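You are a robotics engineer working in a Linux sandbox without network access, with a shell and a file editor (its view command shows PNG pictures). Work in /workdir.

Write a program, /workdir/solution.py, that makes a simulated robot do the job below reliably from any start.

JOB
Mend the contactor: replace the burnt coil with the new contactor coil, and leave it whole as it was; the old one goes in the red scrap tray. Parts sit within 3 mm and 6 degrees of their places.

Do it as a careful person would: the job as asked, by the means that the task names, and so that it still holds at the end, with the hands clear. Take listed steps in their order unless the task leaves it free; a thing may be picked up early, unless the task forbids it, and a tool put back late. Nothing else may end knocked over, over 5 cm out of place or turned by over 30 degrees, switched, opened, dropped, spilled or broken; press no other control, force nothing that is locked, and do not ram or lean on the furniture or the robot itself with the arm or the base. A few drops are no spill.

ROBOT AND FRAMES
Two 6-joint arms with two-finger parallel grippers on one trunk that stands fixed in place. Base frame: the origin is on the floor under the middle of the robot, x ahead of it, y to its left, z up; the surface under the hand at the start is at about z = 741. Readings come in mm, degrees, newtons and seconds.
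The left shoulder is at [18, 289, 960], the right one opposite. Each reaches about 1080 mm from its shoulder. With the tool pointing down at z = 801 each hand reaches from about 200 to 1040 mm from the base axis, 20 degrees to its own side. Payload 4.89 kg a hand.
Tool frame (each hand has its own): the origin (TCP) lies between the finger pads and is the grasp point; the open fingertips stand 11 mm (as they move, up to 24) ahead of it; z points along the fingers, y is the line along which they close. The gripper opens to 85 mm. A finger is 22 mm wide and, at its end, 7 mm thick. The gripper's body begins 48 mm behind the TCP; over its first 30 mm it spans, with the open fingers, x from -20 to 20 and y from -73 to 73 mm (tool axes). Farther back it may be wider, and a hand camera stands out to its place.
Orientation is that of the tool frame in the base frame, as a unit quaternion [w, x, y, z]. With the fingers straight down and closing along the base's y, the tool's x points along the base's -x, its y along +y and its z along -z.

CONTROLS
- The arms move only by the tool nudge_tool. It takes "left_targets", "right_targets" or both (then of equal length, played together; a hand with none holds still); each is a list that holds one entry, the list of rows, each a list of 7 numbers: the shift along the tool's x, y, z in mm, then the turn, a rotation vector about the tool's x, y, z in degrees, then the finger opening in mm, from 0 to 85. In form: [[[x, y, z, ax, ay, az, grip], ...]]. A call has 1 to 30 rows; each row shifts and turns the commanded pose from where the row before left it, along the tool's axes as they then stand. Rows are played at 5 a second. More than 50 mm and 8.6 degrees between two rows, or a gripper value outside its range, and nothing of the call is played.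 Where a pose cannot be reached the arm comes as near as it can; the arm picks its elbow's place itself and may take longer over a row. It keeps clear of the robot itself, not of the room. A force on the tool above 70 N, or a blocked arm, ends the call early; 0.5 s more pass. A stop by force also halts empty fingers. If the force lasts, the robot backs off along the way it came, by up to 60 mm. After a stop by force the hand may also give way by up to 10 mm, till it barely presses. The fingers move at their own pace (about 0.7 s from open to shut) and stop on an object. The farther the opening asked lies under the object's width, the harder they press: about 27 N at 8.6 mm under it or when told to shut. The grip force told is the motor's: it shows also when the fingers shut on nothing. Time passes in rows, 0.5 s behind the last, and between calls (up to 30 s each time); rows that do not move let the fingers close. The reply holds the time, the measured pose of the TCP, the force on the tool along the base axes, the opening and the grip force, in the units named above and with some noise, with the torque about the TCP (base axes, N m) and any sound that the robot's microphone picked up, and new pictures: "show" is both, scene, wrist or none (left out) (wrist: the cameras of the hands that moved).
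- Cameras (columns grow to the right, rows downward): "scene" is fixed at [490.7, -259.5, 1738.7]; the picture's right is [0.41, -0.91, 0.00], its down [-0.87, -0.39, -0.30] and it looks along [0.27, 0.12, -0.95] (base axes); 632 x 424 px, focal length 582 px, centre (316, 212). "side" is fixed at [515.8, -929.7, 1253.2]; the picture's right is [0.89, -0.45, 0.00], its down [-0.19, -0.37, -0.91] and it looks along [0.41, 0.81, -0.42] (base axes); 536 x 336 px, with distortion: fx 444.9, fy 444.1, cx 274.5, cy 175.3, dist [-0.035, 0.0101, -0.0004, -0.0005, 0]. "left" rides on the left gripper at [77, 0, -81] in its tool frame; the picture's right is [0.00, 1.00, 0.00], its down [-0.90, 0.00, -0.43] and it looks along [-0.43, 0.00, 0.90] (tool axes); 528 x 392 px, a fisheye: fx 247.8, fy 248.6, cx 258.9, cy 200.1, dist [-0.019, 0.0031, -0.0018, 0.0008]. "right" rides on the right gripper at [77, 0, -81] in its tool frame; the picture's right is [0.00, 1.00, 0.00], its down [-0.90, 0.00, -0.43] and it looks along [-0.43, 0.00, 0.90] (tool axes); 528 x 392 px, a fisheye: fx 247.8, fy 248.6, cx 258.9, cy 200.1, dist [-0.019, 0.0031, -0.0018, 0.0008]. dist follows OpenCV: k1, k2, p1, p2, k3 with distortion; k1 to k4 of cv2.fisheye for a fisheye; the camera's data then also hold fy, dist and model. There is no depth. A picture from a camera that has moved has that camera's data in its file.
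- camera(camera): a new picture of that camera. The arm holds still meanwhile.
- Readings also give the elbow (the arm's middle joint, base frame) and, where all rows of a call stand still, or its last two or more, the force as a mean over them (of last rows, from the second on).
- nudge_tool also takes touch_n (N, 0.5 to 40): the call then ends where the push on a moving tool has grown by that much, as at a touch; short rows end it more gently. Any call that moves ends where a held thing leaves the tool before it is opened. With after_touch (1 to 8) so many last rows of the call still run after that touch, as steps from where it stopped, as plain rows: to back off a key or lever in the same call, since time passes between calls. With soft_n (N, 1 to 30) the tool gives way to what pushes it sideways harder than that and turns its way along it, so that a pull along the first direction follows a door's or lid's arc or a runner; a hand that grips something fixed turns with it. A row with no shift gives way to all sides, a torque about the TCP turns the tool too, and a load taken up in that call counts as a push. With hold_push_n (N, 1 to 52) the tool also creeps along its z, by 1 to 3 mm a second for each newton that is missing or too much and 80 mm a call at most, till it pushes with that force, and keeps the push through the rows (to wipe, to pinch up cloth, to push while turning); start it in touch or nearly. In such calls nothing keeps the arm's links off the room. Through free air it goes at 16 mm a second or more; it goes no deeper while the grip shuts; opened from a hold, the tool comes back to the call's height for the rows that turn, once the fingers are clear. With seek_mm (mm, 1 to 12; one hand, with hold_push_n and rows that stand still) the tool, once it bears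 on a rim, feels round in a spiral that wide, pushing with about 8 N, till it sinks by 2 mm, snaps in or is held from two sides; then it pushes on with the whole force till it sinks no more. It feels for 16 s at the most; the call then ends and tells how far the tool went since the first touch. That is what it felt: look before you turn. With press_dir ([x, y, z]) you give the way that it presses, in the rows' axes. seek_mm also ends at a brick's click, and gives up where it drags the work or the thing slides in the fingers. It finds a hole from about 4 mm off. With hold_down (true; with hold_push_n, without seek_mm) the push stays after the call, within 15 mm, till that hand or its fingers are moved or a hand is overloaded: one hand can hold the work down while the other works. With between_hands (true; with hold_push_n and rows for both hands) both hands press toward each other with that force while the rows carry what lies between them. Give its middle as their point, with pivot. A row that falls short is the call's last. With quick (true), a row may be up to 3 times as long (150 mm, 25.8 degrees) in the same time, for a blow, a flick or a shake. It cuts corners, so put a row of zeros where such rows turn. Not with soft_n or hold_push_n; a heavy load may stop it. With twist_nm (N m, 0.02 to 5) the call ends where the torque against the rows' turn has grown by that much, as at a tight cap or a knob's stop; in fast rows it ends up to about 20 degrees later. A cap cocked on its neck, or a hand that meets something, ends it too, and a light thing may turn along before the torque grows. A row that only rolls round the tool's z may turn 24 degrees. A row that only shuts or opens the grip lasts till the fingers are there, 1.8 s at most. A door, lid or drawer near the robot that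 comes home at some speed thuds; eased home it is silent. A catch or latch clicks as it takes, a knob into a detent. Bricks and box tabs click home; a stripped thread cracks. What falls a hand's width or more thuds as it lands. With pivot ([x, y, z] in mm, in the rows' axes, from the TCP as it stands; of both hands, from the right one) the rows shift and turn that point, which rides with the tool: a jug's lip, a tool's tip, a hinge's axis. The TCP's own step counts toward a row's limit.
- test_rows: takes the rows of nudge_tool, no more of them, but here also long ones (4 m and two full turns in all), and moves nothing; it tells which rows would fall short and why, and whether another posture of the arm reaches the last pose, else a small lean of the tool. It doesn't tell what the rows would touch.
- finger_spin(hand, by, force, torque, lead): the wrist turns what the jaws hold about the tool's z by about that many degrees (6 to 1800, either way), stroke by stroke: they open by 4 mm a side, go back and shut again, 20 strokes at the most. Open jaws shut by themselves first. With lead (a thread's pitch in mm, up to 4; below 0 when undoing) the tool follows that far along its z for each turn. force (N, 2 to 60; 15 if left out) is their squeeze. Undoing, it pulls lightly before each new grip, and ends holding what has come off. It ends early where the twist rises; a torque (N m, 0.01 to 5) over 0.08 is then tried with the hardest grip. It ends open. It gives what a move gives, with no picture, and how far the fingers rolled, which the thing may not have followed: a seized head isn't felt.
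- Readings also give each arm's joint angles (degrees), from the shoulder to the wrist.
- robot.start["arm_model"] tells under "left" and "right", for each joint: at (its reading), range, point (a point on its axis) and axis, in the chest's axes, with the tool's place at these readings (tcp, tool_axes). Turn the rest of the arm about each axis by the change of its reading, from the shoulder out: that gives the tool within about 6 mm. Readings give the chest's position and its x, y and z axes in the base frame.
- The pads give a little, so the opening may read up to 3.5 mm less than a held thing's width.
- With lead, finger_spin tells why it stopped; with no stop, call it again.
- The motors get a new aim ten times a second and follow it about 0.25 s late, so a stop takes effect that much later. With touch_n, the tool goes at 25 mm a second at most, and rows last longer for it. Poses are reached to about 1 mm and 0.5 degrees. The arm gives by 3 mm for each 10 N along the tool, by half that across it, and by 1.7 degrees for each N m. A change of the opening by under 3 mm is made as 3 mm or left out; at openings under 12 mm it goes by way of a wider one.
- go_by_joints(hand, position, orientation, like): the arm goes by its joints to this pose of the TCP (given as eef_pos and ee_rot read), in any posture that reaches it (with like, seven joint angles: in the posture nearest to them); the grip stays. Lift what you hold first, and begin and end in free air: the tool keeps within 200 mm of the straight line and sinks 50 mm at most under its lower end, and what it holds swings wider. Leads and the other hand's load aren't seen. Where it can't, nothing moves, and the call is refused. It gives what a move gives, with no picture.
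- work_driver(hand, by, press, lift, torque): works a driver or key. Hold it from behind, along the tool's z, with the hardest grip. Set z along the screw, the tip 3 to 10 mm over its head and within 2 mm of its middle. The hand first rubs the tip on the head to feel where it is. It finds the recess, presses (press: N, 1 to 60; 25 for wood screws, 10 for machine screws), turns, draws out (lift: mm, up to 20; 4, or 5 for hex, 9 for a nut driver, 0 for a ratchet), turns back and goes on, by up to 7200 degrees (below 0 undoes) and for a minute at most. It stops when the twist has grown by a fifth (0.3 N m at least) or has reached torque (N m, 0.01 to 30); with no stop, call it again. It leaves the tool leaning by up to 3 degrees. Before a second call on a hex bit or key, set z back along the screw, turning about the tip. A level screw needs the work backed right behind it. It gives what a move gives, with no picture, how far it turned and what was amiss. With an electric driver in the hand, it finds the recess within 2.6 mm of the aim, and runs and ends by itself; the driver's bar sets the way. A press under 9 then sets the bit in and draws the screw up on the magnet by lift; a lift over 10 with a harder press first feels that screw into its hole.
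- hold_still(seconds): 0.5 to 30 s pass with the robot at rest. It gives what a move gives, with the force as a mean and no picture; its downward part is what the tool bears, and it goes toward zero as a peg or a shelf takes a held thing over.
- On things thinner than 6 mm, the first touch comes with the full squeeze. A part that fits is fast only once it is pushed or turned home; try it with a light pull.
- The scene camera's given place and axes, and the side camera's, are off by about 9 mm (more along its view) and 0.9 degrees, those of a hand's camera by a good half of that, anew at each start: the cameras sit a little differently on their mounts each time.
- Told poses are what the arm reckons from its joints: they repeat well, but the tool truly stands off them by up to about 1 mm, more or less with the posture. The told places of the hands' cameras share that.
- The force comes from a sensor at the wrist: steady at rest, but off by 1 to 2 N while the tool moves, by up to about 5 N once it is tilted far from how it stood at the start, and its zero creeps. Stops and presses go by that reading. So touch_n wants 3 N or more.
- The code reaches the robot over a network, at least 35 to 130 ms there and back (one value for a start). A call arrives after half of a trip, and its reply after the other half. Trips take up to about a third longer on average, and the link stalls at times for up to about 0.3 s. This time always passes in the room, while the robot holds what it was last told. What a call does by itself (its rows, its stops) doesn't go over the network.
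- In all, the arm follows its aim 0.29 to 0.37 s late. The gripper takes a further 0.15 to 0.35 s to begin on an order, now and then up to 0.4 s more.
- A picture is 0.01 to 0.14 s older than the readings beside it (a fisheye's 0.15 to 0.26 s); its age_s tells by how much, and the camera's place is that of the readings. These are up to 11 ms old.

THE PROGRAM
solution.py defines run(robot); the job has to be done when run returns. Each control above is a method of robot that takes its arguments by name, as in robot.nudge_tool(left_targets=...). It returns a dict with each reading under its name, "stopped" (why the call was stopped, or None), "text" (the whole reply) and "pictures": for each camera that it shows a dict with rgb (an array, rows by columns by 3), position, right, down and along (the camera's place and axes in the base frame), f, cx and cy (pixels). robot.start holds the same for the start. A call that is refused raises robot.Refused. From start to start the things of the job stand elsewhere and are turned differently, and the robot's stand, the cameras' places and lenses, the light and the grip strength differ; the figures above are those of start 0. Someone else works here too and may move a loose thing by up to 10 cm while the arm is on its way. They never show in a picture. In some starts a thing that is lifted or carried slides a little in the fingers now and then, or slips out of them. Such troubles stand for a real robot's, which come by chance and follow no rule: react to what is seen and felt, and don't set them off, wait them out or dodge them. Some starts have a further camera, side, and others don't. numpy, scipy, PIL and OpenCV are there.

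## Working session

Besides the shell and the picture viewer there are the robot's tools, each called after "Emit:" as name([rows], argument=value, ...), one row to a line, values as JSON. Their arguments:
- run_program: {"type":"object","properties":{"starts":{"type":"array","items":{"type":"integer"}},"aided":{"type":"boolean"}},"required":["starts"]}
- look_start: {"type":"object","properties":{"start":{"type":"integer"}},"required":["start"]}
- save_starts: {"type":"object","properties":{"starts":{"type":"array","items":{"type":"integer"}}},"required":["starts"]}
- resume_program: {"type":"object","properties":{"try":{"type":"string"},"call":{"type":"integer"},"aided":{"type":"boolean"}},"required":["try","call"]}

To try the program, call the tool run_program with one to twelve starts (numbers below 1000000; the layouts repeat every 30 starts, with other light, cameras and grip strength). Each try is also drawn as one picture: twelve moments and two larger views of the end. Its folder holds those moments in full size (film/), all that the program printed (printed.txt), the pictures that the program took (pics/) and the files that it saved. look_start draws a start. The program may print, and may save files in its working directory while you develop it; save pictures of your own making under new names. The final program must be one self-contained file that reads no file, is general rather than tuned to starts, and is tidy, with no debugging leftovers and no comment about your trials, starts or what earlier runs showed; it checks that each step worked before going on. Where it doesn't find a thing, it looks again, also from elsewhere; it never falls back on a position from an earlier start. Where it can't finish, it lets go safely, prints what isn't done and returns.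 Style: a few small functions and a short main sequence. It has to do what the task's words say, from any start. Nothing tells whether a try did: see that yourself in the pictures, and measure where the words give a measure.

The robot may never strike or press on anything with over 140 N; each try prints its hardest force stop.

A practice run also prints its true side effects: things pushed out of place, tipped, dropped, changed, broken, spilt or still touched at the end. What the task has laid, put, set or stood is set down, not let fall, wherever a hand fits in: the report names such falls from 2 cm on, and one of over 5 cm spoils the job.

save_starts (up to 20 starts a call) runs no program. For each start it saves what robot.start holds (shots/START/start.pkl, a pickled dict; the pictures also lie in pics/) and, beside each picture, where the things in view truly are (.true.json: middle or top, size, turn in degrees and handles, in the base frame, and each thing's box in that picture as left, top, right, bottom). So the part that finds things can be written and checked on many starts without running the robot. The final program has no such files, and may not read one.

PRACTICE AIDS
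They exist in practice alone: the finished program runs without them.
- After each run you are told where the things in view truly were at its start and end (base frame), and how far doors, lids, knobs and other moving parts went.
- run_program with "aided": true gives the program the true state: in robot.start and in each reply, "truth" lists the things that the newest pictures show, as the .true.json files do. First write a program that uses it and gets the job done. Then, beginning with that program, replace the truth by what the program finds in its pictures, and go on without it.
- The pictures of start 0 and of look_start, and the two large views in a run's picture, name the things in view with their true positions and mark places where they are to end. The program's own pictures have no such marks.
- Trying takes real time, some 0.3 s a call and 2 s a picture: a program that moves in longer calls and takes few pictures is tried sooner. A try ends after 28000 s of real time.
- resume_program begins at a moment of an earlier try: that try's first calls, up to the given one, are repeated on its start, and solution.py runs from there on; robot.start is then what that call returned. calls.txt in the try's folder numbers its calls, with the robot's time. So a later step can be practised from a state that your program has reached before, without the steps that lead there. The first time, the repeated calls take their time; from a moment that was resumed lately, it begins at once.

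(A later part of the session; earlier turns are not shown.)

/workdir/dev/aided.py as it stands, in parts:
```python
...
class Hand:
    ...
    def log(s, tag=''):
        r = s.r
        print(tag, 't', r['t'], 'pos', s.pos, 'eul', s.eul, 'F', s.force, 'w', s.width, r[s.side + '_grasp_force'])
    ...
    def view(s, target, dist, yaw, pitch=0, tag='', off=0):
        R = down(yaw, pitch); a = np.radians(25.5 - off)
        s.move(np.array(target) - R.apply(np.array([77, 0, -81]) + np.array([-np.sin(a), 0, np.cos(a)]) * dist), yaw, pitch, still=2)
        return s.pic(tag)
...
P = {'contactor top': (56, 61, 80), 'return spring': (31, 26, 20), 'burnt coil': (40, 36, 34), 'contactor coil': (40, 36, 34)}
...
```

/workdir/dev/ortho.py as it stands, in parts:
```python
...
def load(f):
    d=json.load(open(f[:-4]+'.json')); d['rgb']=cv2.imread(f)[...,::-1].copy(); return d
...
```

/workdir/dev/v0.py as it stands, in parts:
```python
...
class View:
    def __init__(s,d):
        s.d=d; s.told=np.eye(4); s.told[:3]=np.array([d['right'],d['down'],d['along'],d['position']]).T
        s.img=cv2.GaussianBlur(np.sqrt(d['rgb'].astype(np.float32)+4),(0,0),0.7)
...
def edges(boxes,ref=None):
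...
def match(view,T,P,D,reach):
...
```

View /workdir/dev/c.png

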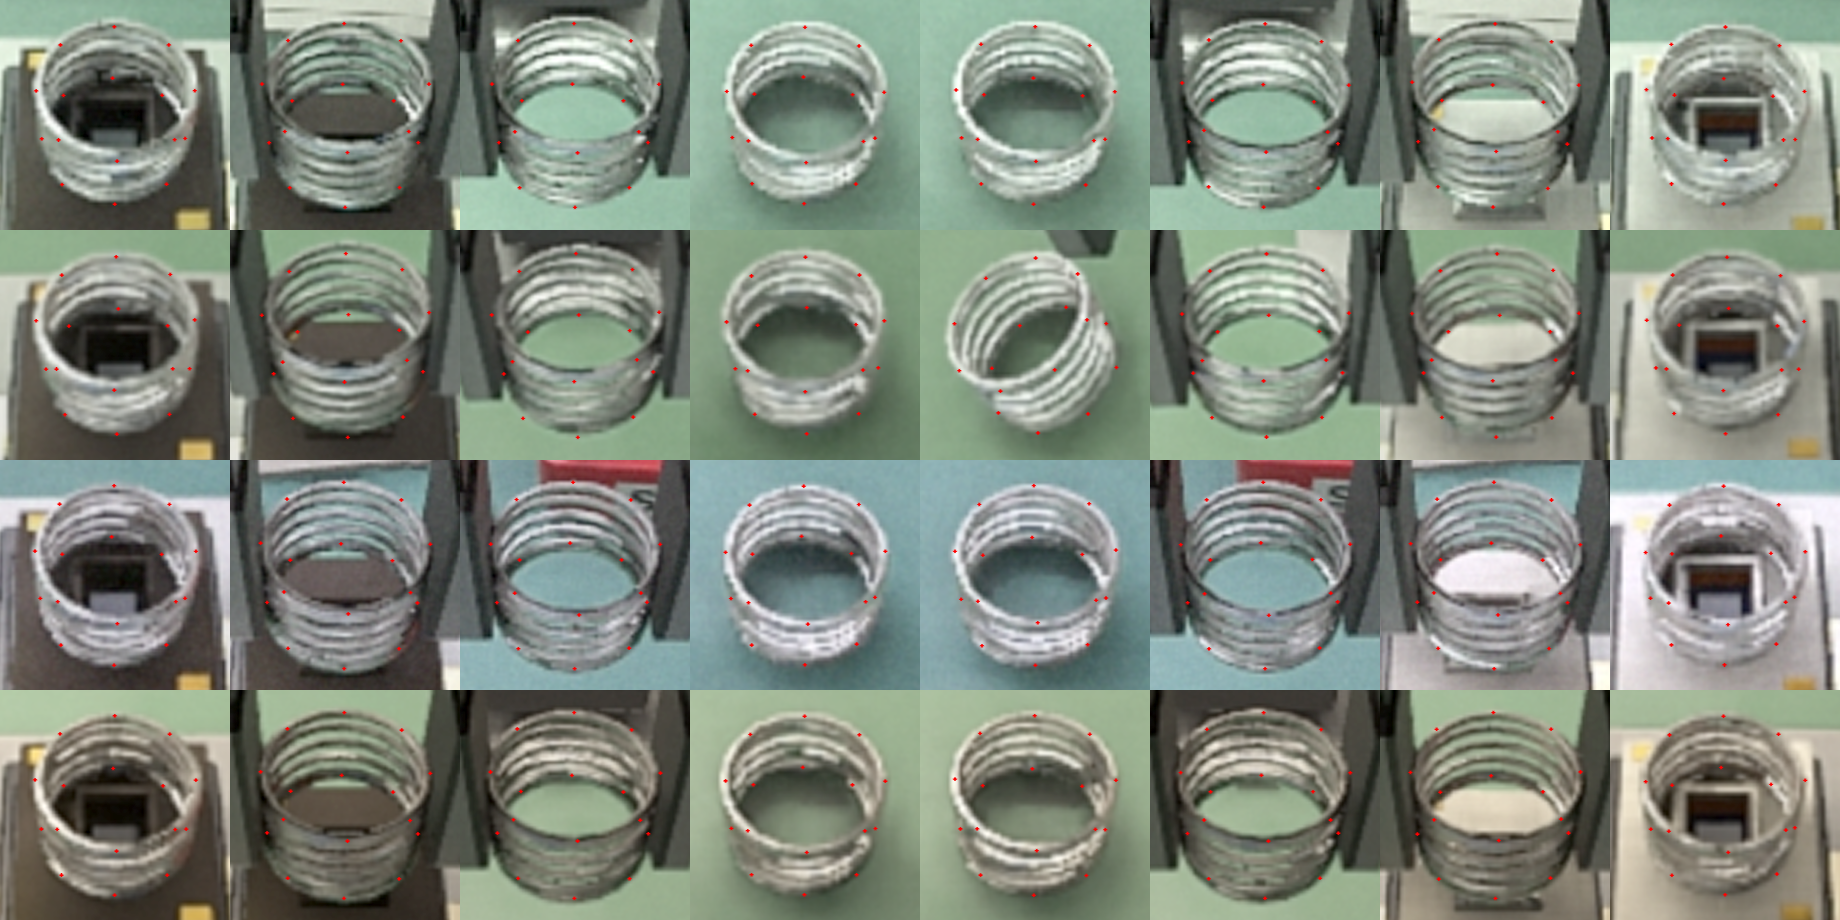

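```bash
cd /workdir; cat > dev/p1_vision.py <<'E'
"""Mend the contactor: top off, spring off, burnt coil into the scrap tray, then new coil, spring and top on.

Every thing is a small model of painted boxes. It is found in the pictures by its colours and then fitted by its
edges. The working hand's camera is calibrated on the contactor first. Lengths are in mm, angles in degrees, and
poses are 4 x 4 matrices. A thing's own frame stands on the middle of its foot, with its label facing -x.
"""
from itertools import product

import cv2
import numpy as np
from numpy.linalg import inv, norm
from scipy import ndimage
from scipy.spatial import cKDTree
from scipy.spatial.transform import Rotation


class Setback(Exception):
    """A step went wrong and may be tried again."""


class GiveUp(Exception):
    """The job cannot be finished."""


# ---------------------------------------------------------------- geometry

def pose(place=(0, 0, 0), yaw=0, pitch=0, roll=0):
    result = np.eye(4)
    result[:3, :3] = Rotation.from_euler("ZYX", [yaw, pitch, roll], degrees=True).as_matrix()
    result[:3, 3] = place
    return result


def twist(six):
    """The pose of a shift and a rotation vector."""
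    result = np.eye(4)
    result[:3, :3] = Rotation.from_rotvec(six[3:], degrees=True).as_matrix()
    result[:3, 3] = six[:3]
    return result


def step_between(a, b):
    """The shift and rotation vector that lead from pose a to pose b, in a's axes."""
    step = inv(a) @ b
    return np.r_[step[:3, 3], Rotation.from_matrix(step[:3, :3]).as_rotvec(degrees=True)]


def apply(frame, points):
    return np.asarray(points) @ frame[:3, :3].T + frame[:3, 3]


def shifted(frame, by):
    result = frame.copy()
    result[:3, 3] += by
    return result


def at_height(frame, z):
    return shifted(frame, (0, 0, z - frame[2, 3]))


def angle(cosine):
    return np.degrees(np.arccos(np.clip(cosine, -1, 1)))


def grid(centre, radius, step):
    """The x and y of grid points in a disc."""
    line = np.arange(-(radius // step), radius // step + 1) * step
    offsets = np.stack(np.meshgrid(line, line), -1).reshape(-1, 2)
    return offsets[norm(offsets, axis=1) <= radius] + centre[:2]


def cast(boxes, eye, rays):
    """For each ray from the eye: the multiple of it at which it first meets a box (or inf), and which box."""
    near, far = 0, np.inf
    for axis in range(3):
        a, b = ((boxes[:, end, axis] - eye[axis]) / (rays[:, axis, None] + 1e-12) for end in (0, 1))
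        near, far = np.maximum(near, np.minimum(a, b)), np.minimum(far, np.maximum(a, b))
    near = np.where((near > 0) & (near < far), near, np.inf)
    return near.min(1), near.argmin(1)


DOWN = pose(pitch=180)
UPRIGHT = [pose()]
ANY_SIDE = UPRIGHT + [pose(pitch=90), pose(pitch=-90), pose(roll=90), pose(roll=-90), pose(roll=180)]

# How far a fit may shift along and turn about x, y and z.
FLAT = (9, 9, 0, 0, 0, 9)
LEVEL = (9, 9, 9, 0, 0, 9)
FREE = (9, 9, 9, 9, 9, 9)
PINCHED = (9, 0.3, 9, 0, 1, 0)
FIXED = (0, 0, 0, 0, 0, 0)

# ---------------------------------------------------------------- models

LIGHT, BLACK, BURNT, BLUE, RED, YELLOW, BENCH, WIRE = range(8)
# Ranges of log brightness against the bench, and of log red/green and log blue/green against white.
COLOURS = np.array([[(-0.6, 2.0), (-0.06, 0.05), (-0.20, 0.06)],
                    [(-4.0, -0.35), (-0.06, 0.03), (-0.15, 0.05)],
                    [(-4.0, -0.4), (0.03, 0.25), (-0.30, 0.00)],
                    [(-1.8, 0.6), (-0.80, -0.05), (0.20, 0.90)],
                    [(-1.5, 0.4), (0.35, 1.80), (-0.30, 0.25)],
                    [(-1.2, 1.0), (-0.08, 0.50), (-2.00, -0.35)]])


def box(colour, half_x, half_y, low, high, x=0, y=0):
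    return colour, np.array([(x - half_x, y - half_y, low), (x + half_x, y + half_y, high)], float)


def edge_points(corners):
    """Points along a box's edges, each with the edge's direction. A thin box counts as one face."""
    size = corners[1] - corners[0]
    faces = [ends if width > 1.6 else [max(ends, key=abs)] for ends, width in zip(corners.T, size)]
    for axis in np.flatnonzero(size > 4):
        along = np.linspace(*corners[:, axis], int(size[axis] / 3) + 2)[1:-1]
        for point in product(*faces[:axis], along, *faces[axis + 1:]):
            yield point, np.eye(3)[axis]


class Thing:
    """A model with its latest pose. A part also has its seat's height, a grip height and a least stand-off."""

    def __init__(self, name, shape, seat=0, grip=0, stand_off=0):
        self.name, self.seat, self.grip, self.stand_off = name, seat, grip, stand_off
        self.paint, self.boxes = map(np.array, zip(*shape))
        self.points, self.along = map(np.array, zip(*(edge for b in self.boxes for edge in edge_points(b))))
        self.corners = np.array([corner for b in self.boxes for corner in product(*b.T)])
        self.middle = np.array([0, 0, self.corners[:, 2].max() / 2])
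        self.radius = norm(self.corners - self.middle, axis=1).max()
        self.wiry = WIRE in self.paint
        self.pose = None
        self.fallen = False

    @property
    def centre(self):
        return apply(self.pose, self.middle)

    def resting(self, turn, place):
        """The pose in which the thing, so turned, rests with its middle over that place."""
        x, y, _ = apply(turn, self.middle)
        return shifted(turn, np.subtract(place, (x, y, apply(turn, self.corners)[:, 2].min())))

    def nudged(self, start, six, axes):
        """A pose shifted and turned about the thing's middle, along the axes of another pose."""
        pivot = shifted(axes, apply(start, self.middle) - axes[:3, 3])
        return pivot @ twist(six) @ inv(pivot) @ start


SIDES = (-1, 1)
SEAT = 24.2
BASE = [box(LIGHT, 61.4, 57.4, 2, 3), box(LIGHT, 1, 1, 0, 2), box(LIGHT, 17, 51.3, 3, 10.5),
        box(BLACK, 38, 27.3, 10.5, SEAT), box(BLACK, 26, 24.5, SEAT, 31.3), box(BLACK, 5.6, 5.6, SEAT, 48.4)]
TOP = [box(LIGHT, 30.2, 27.9, 0, 52.5), box(LIGHT, 39, 27.9, 52.5, 65), box(LIGHT, 22, 27.9, 65, 77),
       box(BLUE, 5, 7, 77, 78.5), box(BLUE, 0.2, 20.7, 20.7, 40, x=-30.3),
       *(box(YELLOW, 6.5, 6, 64.8, 65.3, 30.6 * i, 18 * j) for i in SIDES for j in (-1, 0, 1)),
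       *(box(LIGHT, 8.5, 0.75, 65, 71, 30.5 * i, y) for i in SIDES for y in (-27.1, -9, 9, 27.1))]
COIL = [box(LIGHT, 22, 20, 0, 3), box(YELLOW, 20.7, 18.7, 3, 27), box(BLUE, 21, 19, 9, 21.5),
        box(LIGHT, 22, 20, 27, 30), box(LIGHT, 9, 9, 30, 34), box(BURNT, 6.3, 6.3, 33.8, 34.2),
        box(LIGHT, 0.2, 10.2, 10, 20, x=-21.1), *(box(YELLOW, 1.8, 2.8, 30, 30.4, 18.3 * i, 15 * i) for i in SIDES)]
BURNT_COIL = [(BURNT, corners) for _, corners in COIL[:-2]] + COIL[-2:]
SPRING = [box(WIRE, 1.1, 1.1, 0, 20, 14 * np.cos(a), 14 * np.sin(a)) for a in np.radians(range(0, 360, 9))]
TRAY = [box(RED, 51, 51, 0, 4), *(box(RED, 1.5, 52, 4, 28, x=53.5 * i) for i in SIDES),
        *(box(RED, 52, 1.5, 4, 28, y=53.5 * i) for i in SIDES)]
CONTACTOR = BASE + [(colour, corners + (0, 0, SEAT)) for colour, corners in TOP]


def gripper_boxes(narrow, wide):
    """The room that the hand takes, in the tool's frame, while its fingers move between two openings."""
    boxes = [[(-20, -45, -80), (20, 45, -48)], [(-42, -42, -300), (42, 42, -80)], [(40, -22, -110), (100, 22, -60)]]
    for half, inner, outer, back, front in ((11, narrow / 2, wide / 2 + 8, -15, 23),
                                            (14, narrow / 2, wide / 2 + 25, -35, -10),
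                                            (20, narrow / 2 - 6, wide / 4 + 53, -80, -28)):
        boxes += [[(-half, inner, back), (half, outer, front)], [(-half, -outer, back), (half, -inner, front)]]
    return np.array(boxes, float)


# ---------------------------------------------------------------- vision

def likenesses(rgb):
    """For each paint, a map of how much each pixel looks like it (0 to 1); and a map of fine stripes."""
    logs = np.log(cv2.GaussianBlur(rgb, (0, 0), 0.6) + 8)
    tone = np.dstack([logs.mean(2), logs[..., 0] - logs[..., 1], logs[..., 2] - logs[..., 1]])
    lit = tone[tone[..., 0] > 3.8]
    bench = np.median(lit[lit[:, 1] <= np.percentile(lit[:, 1], 15) + 0.1], axis=0)
    pale = lit[(lit[:, 0] > bench[0]) & (lit[:, 1] > bench[1] + 0.15) & (np.abs(lit[:, 1:]).max(1) < 0.3)]
    zero = np.r_[bench[0], np.median(pale[:, 1:], axis=0) if len(pale) else (0, 0)]
    green = (bench - zero)[:, None] + [(-1.2, 0.6), (-0.2, 0.05), (-0.08, 0.05)]
    tone = (tone - zero).astype(np.float32)
    misfit = np.array([(((tone - tone.clip(*span.T)) / (0.2, 0.06, 0.06)) ** 2).sum(2) for span in [*COLOURS, green]])
    like = np.exp((misfit.min(0) - misfit) / 2)
    like[BENCH] = np.maximum(like[BENCH], 0.7 * like[YELLOW])
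    closed, opened = (cv2.morphologyEx(np.log(rgb.mean(2) + 30), kind, np.ones((5, 5)))
                      for kind in (cv2.MORPH_CLOSE, cv2.MORPH_OPEN))
    stripes = np.clip((closed - opened - 0.07) / 0.1, 0, 1)
    return np.array([*like, np.maximum(like[LIGHT], stripes)], np.float32), stripes


def sample(image, pixels, way=cv2.INTER_LINEAR):
    return cv2.remap(image, np.ascontiguousarray(pixels, np.float32), None, way)


class View:
    """A picture with its camera. The hand, if the camera rides on one, gives the mount's correction."""

    def __init__(self, picture, hand=None):
        self.hand = hand
        self.fingers = [(gripper_boxes(hand.width, hand.width), hand.pose)] if hand else []
        self.told = np.eye(4)
        self.told[:3] = np.array([picture[key] for key in ("right", "down", "along", "position")]).T
        self.focal = np.array([picture["f"], picture.get("fy") or picture["f"]])
        self.middle = np.array([picture["cx"], picture["cy"]])
        self.fisheye = picture.get("model") == "fisheye"
        self.bend = [*picture.get("dist", [])[:4 if self.fisheye else 2][::-1], 1]
        rgb = np.asarray(picture["rgb"], np.float32)
        self.size = np.array(rgb.shape[1::-1])
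        self.image = cv2.GaussianBlur(np.sqrt(rgb + 4), (0, 0), 0.7)
        self.like, self.stripes = likenesses(rgb)
        self.depth = self.explained = self.gain = None

    @property
    def pose(self):
        return self.told @ self.hand.mount if self.hand else self.told

    def spread(self, off_axis):
        radius = off_axis if self.fisheye else np.tan(np.minimum(off_axis, 1))
        return radius * np.polyval(self.bend, radius ** 2)

    def project(self, points):
        """The pixels of points given in the camera's frame."""
        across = np.hypot(points[..., 0], points[..., 1]) + 1e-9
        scale = self.spread(np.arctan2(across, points[..., 2])) / across
        return np.clip(points[..., :2] * scale[..., None] * self.focal + self.middle, 0, self.size - 1)

    def rays(self):
        flat = (np.dstack(np.meshgrid(*map(np.arange, self.size))) - self.middle) / self.focal
        radius = norm(flat, axis=2) + 1e-9
        table = np.linspace(0, 1.5 if self.fisheye else 1, 300)
        off_axis = np.interp(radius, self.spread(table), table)
        return np.dstack([flat * (np.sin(off_axis) / radius)[..., None], np.cos(off_axis)])

    def expect(self, known, wiry=False):
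        """Draw the known things and the hand, to tell what is hidden and what is explained without a further thing."""
        rays = self.rays()
        depth, paint = np.full(rays.shape[:2], 1e4, np.float32), np.full(rays.shape[:2], BENCH)
        for thing in known:
            camera, centre = inv(thing.pose) @ self.pose, apply(inv(self.pose), thing.centre)
            near = centre @ centre - (rays @ centre) ** 2 < thing.radius ** 2
            far, which = cast(thing.boxes, camera[:3, 3], rays[near] @ camera[:3, :3].T)
            paint[near] = np.where(far < depth[near], thing.paint[which], paint[near])
            depth[near] = np.minimum(far, depth[near])
        for boxes, tool in self.fingers:
            camera, some = inv(tool) @ self.pose, rays[1::3, 1::3]
            far, _ = cast(boxes, camera[:3, 3], some.reshape(-1, 3) @ camera[:3, :3].T)
            far = np.minimum(far, 1e4).reshape(some.shape[:2]).astype(np.float32)
            far = cv2.resize(far, tuple(self.size), interpolation=cv2.INTER_NEAREST)
            paint, depth = np.where(far < depth, BLACK, paint), np.minimum(far, depth)
        depth[rays[..., 2] < 0.52] = depth[[0, -1]] = depth[:, [0, -1]] = 0
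        self.depth = depth
        self.explained = np.take_along_axis(self.like, paint[None], 0)[0] * (1 - wiry * self.stripes)
        self.gain = np.vstack([*(self.like - self.explained - 0.15), (self.explained - 1) / 2])

    def shows(self, points):
        """The pixels of points in the camera's frame, and whether nothing known hides them."""
        pixels = self.project(points)
        return pixels, sample(self.depth, pixels, cv2.INTER_NEAREST) > norm(points, axis=-1) - 4

    def colour_scores(self, thing, start, shifts, fineness):
        """How much better the picture is explained with the thing in that pose, for each shift of it."""
        eye = apply(inv(start), self.pose[:3, 3])
        rays = thing.middle - eye
        rays = rays + grid([0, 0], 1.2, 1.2 / fineness) @ np.linalg.svd(rays[None])[2][1:] * thing.radius
        far, which = cast(thing.boxes, eye, rays)
        hit = np.isfinite(far)
        points = apply(inv(self.pose) @ start, eye + rays * np.where(hit, far, 1)[:, None])
        pixels, shown = self.shows(points + (shifts @ self.pose[:3, :3])[:, None])
        pixels[..., 1] += np.where(hit, thing.paint[which], len(self.like)) * self.size[1]
        return 3 * (sample(self.gain, pixels) * shown).mean(1)

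    def match_edges(self, thing, relative, reach):
        """The thing's visible edge points; for each the nearest edge's pixel, its normal and a weight."""
        eye = inv(relative)[:3, 3]
        seen = cast(thing.boxes + [[0.15], [-0.15]], eye, thing.points - eye)[0] > 1
        seen &= self.shows(apply(relative, thing.points)[None])[1][0]
        seen[0] = True
        points = thing.points[seen]
        pixels = self.project(apply(relative, points))
        along = self.project(apply(relative, points + thing.along[seen])) - pixels
        along /= norm(along, axis=1, keepdims=True) + 1e-9
        normal, steps = along[:, ::-1] * (1, -1), np.arange(-reach - 1, reach + 1.1, 0.5)
        profile = sum(sample(self.image, (pixels + k * along)[:, None] + steps[:, None] * normal[:, None],
                             cv2.INTER_CUBIC) for k in (-1, 0, 1)) / 3
        slope, steps = norm(profile[:, 2:] - profile[:, :-2], axis=2), steps[2:-2]
        before, here, after = slope[:, :-2], slope[:, 1:-1], slope[:, 2:]
        merit = ((here > before) & (here >= after)) * np.sqrt(here) * np.exp(-(steps / reach) ** 2)
        best = np.arange(len(points)), merit.argmax(1)
        offset = steps[best[1]] + np.clip((before - after)[best] / (before + after - 2 * here - 1e-6)[best], -1, 1) / 4
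        weight = np.clip((here[best] - 0.15) / 0.5, 0, 1) * (merit[best] > 0)
        return points, pixels + offset[:, None] * normal, normal, weight


def colour_scores(thing, views, start, shifts=np.zeros((1, 3)), fineness=30):
    return sum(view.colour_scores(thing, start, shifts, fineness) for view in views) / len(views)


def scan(thing, views, places, rests, count, apart):
    """The likeliest poses of the thing resting at any of the places, no two of them alike."""
    found, middle = [], places.mean(0)
    for rest in rests[:2] if thing.wiry else rests:
        for yaw in [0] if thing.wiry and rest[2, 2] > 0.9 else range(0, 360, 20):
            start = thing.resting(pose(yaw=yaw) @ rest, middle)
            scores = colour_scores(thing, views, start, places - middle, 9)
            for _ in range(count):
                best = scores.argmax()
                found.append((scores[best], shifted(start, places[best] - middle)))
                scores = np.where(norm(places - places[best], axis=1) < thing.radius, -9, scores)
    chosen = []
    for _, guess in sorted(found, key=lambda entry: -entry[0]):
        if all(norm(apply(guess - other, thing.corners), axis=1).mean() > apart for other in chosen):
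            chosen.append(guess)
        if len(chosen) == count:
            break
    return chosen


def fit_colours(thing, views, start, freedom, axes):
    """Climb from a pose to the one nearby whose colours fit best."""
    shifts = np.array(list(product(*[(0, -1, 1) if free > 1 else (0,) for free in freedom[:3]]))) @ axes[:3, :3].T
    turns = [np.zeros(6)] + [sign * np.eye(6)[k] for k in (3, 4, 5) if freedom[k] for sign in SIDES]
    for step in (4, 4, 3, 2, 2, 1) + (1, 1, 0.5, 0.5, 0.25) * thing.wiry:
        starts = [thing.nudged(start, 2.5 * step * turn, axes) for turn in turns]
        fineness = 30 if thing.wiry and step <= 1 else 14
        scores = np.array([colour_scores(thing, views, each, step * shifts, fineness) for each in starts])
        turn, shift = np.unravel_index(scores.argmax(), scores.shape)
        start = shifted(starts[turn], step * shifts[shift])
    return start


def fit_edges(thing, views, start, freedom, axes=np.eye(4), reaches=(6, 4, 3, 2, 2), mount=FIXED):
    """Fit a pose to the edges. Gives the pose, the share of edges that were found and the mount's correction."""
    freedom = np.array([*freedom, *mount], float)
    basis = np.diag(freedom)[freedom > 0]

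    def relatives(values):
        place = thing.nudged(start, values[:6], axes)
        return [inv(view.pose @ twist(values[6:])) @ place for view in views]

    def misses(values):
        return np.concatenate([((view.project(apply(relative, points)) - pixels) * normal).sum(1) for
                               view, relative, (points, pixels, normal, _) in zip(views, relatives(values), matches)])

    state = np.zeros(len(basis))
    for reach in reaches:
        matches = [view.match_edges(thing, each, reach) for view, each in zip(views, relatives(state @ basis))]
        weight, miss = np.concatenate([match[3] for match in matches]), misses(state @ basis)
        slopes = np.array([(misses(state @ basis + 1e-3 * row) - miss) / 1e-3 for row in basis])
        for _ in range(5):
            weighted = slopes * weight / (1 + (5 * miss / reach) ** 2)
            change = -np.linalg.solve(weighted @ slopes.T + 3 * np.eye(len(state)), weighted @ miss + 3 * state)
            state, miss = state + change, miss + change @ slopes
    values = state @ basis
    support = (weight * np.exp(-miss ** 2)).sum() / (len(miss) + 10)
    return thing.nudged(start, values[:6], axes), support, twist(values[6:])


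def best_fit(thing, views, starts, freedom, axes=np.eye(4), rough=True):
    """The best pose that any of the starts leads to, with its merit (about 1 for a clear match)."""
    fits = []
    for start in starts:
        if rough or thing.wiry:
            start = fit_colours(thing, views, start, freedom, axes)
        if thing.wiry:
            fits.append((start, colour_scores(thing, views, start)[0]))
        else:
            start, support, _ = fit_edges(thing, views, start, freedom, axes)
            fits.append((start, support + colour_scores(thing, views, start)[0] / 2))
    return max(fits, key=lambda fit: fit[1])


E
cat > dev/t1.py <<'E'
import sys,pickle,json,time,glob
sys.path.insert(0,'dev')
from p1_vision import *
np.set_printoptions(suppress=True,precision=2,linewidth=170)
W=Thing('c',CONTACTOR)
for s in map(int,sys.argv[1:]):
    d=pickle.load(open(f'shots/{s}/start.pkl','rb'));t0=time.time()
    t=[t for f in glob.glob(f'shots/{s}/pics/*.true.json') for t in json.load(open(f))['things'] if t['name']=='contactor top'][0]
    v=View(d['pictures']['scene']);v.expect([])
    g=grid([0,0],1100,12);g=g[g[:,0]>350];P=np.c_[g,np.full(len(g),741)];P=P[v.shows(apply(inv(v.pose),P)[None])[1][0]]
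    G=scan(W,[v],P,UPRIGHT,3,120);o=[]
    for g in G:
        T,m=best_fit(W,[v],[g,g@pose(yaw=180)],FLAT);o.append('%4.0f %4.0f %.2f'%(norm(T[:2,3]-t['centre'][:2]),(np.degrees(np.arctan2(T[1,0],T[0,0]))-t['yaw']-90+180)%360-180,m))
    print(s,d['pictures']['scene'].get('model'),' | '.join(o),'%.1fs'%(time.time()-t0))
E
export OMP_NUM_THREADS=1 OPENBLAS_NUM_THREADS=1; python3 dev/t1.py $(seq 0 19) > dev/o1 & python3 dev/t1.py $(seq 20 39) > dev/o2; wait; paste dev/o1 dev/o2
```

```text
0 None  677  -91 0.22 |  471  -84 0.07 |  531  -91 0.20 2.4s	20 None    8  180 0.96 |  517  174 0.47 |  494   91 0.62 1.8s
1 None   15   -1 0.93 |  337  -44 0.25 |  323 -152 0.38 1.8s	21 None  824 -161 0.32 |  269  -14 0.27 |  489   -2 0.47 2.5s
2 None   30   90 0.64 |  303  -70 0.44 |  557  -93 0.64 2.1s	22 None   18    1 0.91 |  491 -179 0.51 |  574 -179 0.43 1.7s
3 None   15  -93 0.60 |  772  -91 0.55 |  251  -86 0.26 2.6s	23 None   18 -179 0.79 |  503  -90 0.36 |  480  104 0.44 1.8s
4 None   20 -179 0.95 |  529 -176 0.44 |  544  165 0.29 1.9s	24 None    7  180 0.86 |  501 -180 0.58 |  545  154 0.48 1.8s
5 None   20 -180 0.91 |  508  159 0.32 |  248  159 0.29 1.6s	25 None    5   -1 1.00 |  329 -173 0.49 |  390   93 0.37 2.4s
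6 None    7 -178 0.94 |  165   11 0.30 |  659 -179 0.40 3.0s	26 None    4   -1 1.05 |  429  -55 0.10 |  450  -59 0.07 2.3s
7 None   24  180 1.02 |  504  -90 0.56 |  648 -152 0.42 2.2s	27 None  510 -175 0.51 |   19    0 0.95 |  690   90 0.53 1.7s
8 None   28  180 0.88 |  472  -90 0.15 |  671  -97 0.39 2.2s	28 None   12  179 0.90 |  482 -177 0.47 |  500  178 0.31 1.6s
9 None   12    0 0.93 |  645  179 0.20 |  508  -92 0.47 1.9s	29 None    7    0 0.89 |  732  -16 0.24 |  492  168 0.46 2.2s
10 None   33   91 0.68 |  535  134 0.06 |  515  109 0.47 2.6s	30 None   25  -89 0.57 |  515  -88 0.25 |  601   76 0.11 1.6s
11 None   25 -180 0.92 |  528  -89 0.50 |  551 -119 0.46 1.9s	31 None   21 -180 0.89 |  456   48 0.37 |  403 -132 0.06 1.8s
12 None   22 -178 1.07 |  839  125 0.19 |  526  112 0.40 2.2s	32 None   20    1 0.99 |  541  175 0.50 |  303  -86 0.14 2.0s
13 None    5    1 0.87 |  509  176 0.54 |  500  -40 0.48 1.6s	33 None   21 -180 1.03 |  344 -167 0.33 |  501 -154 0.49 1.9s
14 None   10    1 0.94 |  343  105 0.35 |  345  141 0.20 1.2s	34 None   18   90 0.67 |  494  -90 0.60 |  520  -90 0.57 1.8s
15 None    6    1 0.93 |  241 -157 0.33 |  609   19 0.36 1.6s	35 None  505 -154 0.51 |    4 -180 0.98 |  684  120 0.44 1.6s
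16 None   11  -91 0.58 |  742  171 0.45 |  424   60 0.20 2.4s	36 None  539   11 0.60 |   16    2 0.82 |  490   84 0.16 1.5s
17 None   34    1 0.95 |  147 -159 0.42 |  166 -159 0.29 2.0s	37 None    8  179 1.09 |  792  -91 0.60 |  498  -11 0.50 2.9s
18 None   12   90 0.58 |  778  118 0.58 |  534  180 0.48 2.8s	38 None   24  180 0.94 |  471 -163 0.10 |  635  144 0.46 2.6s
19 None   16    1 0.99 |  543   22 0.27 |  547   41 0.29 1.8s	39 None   35    1 1.04 |  620   81 0.14 |  504 -179 0.54 2.1s
```

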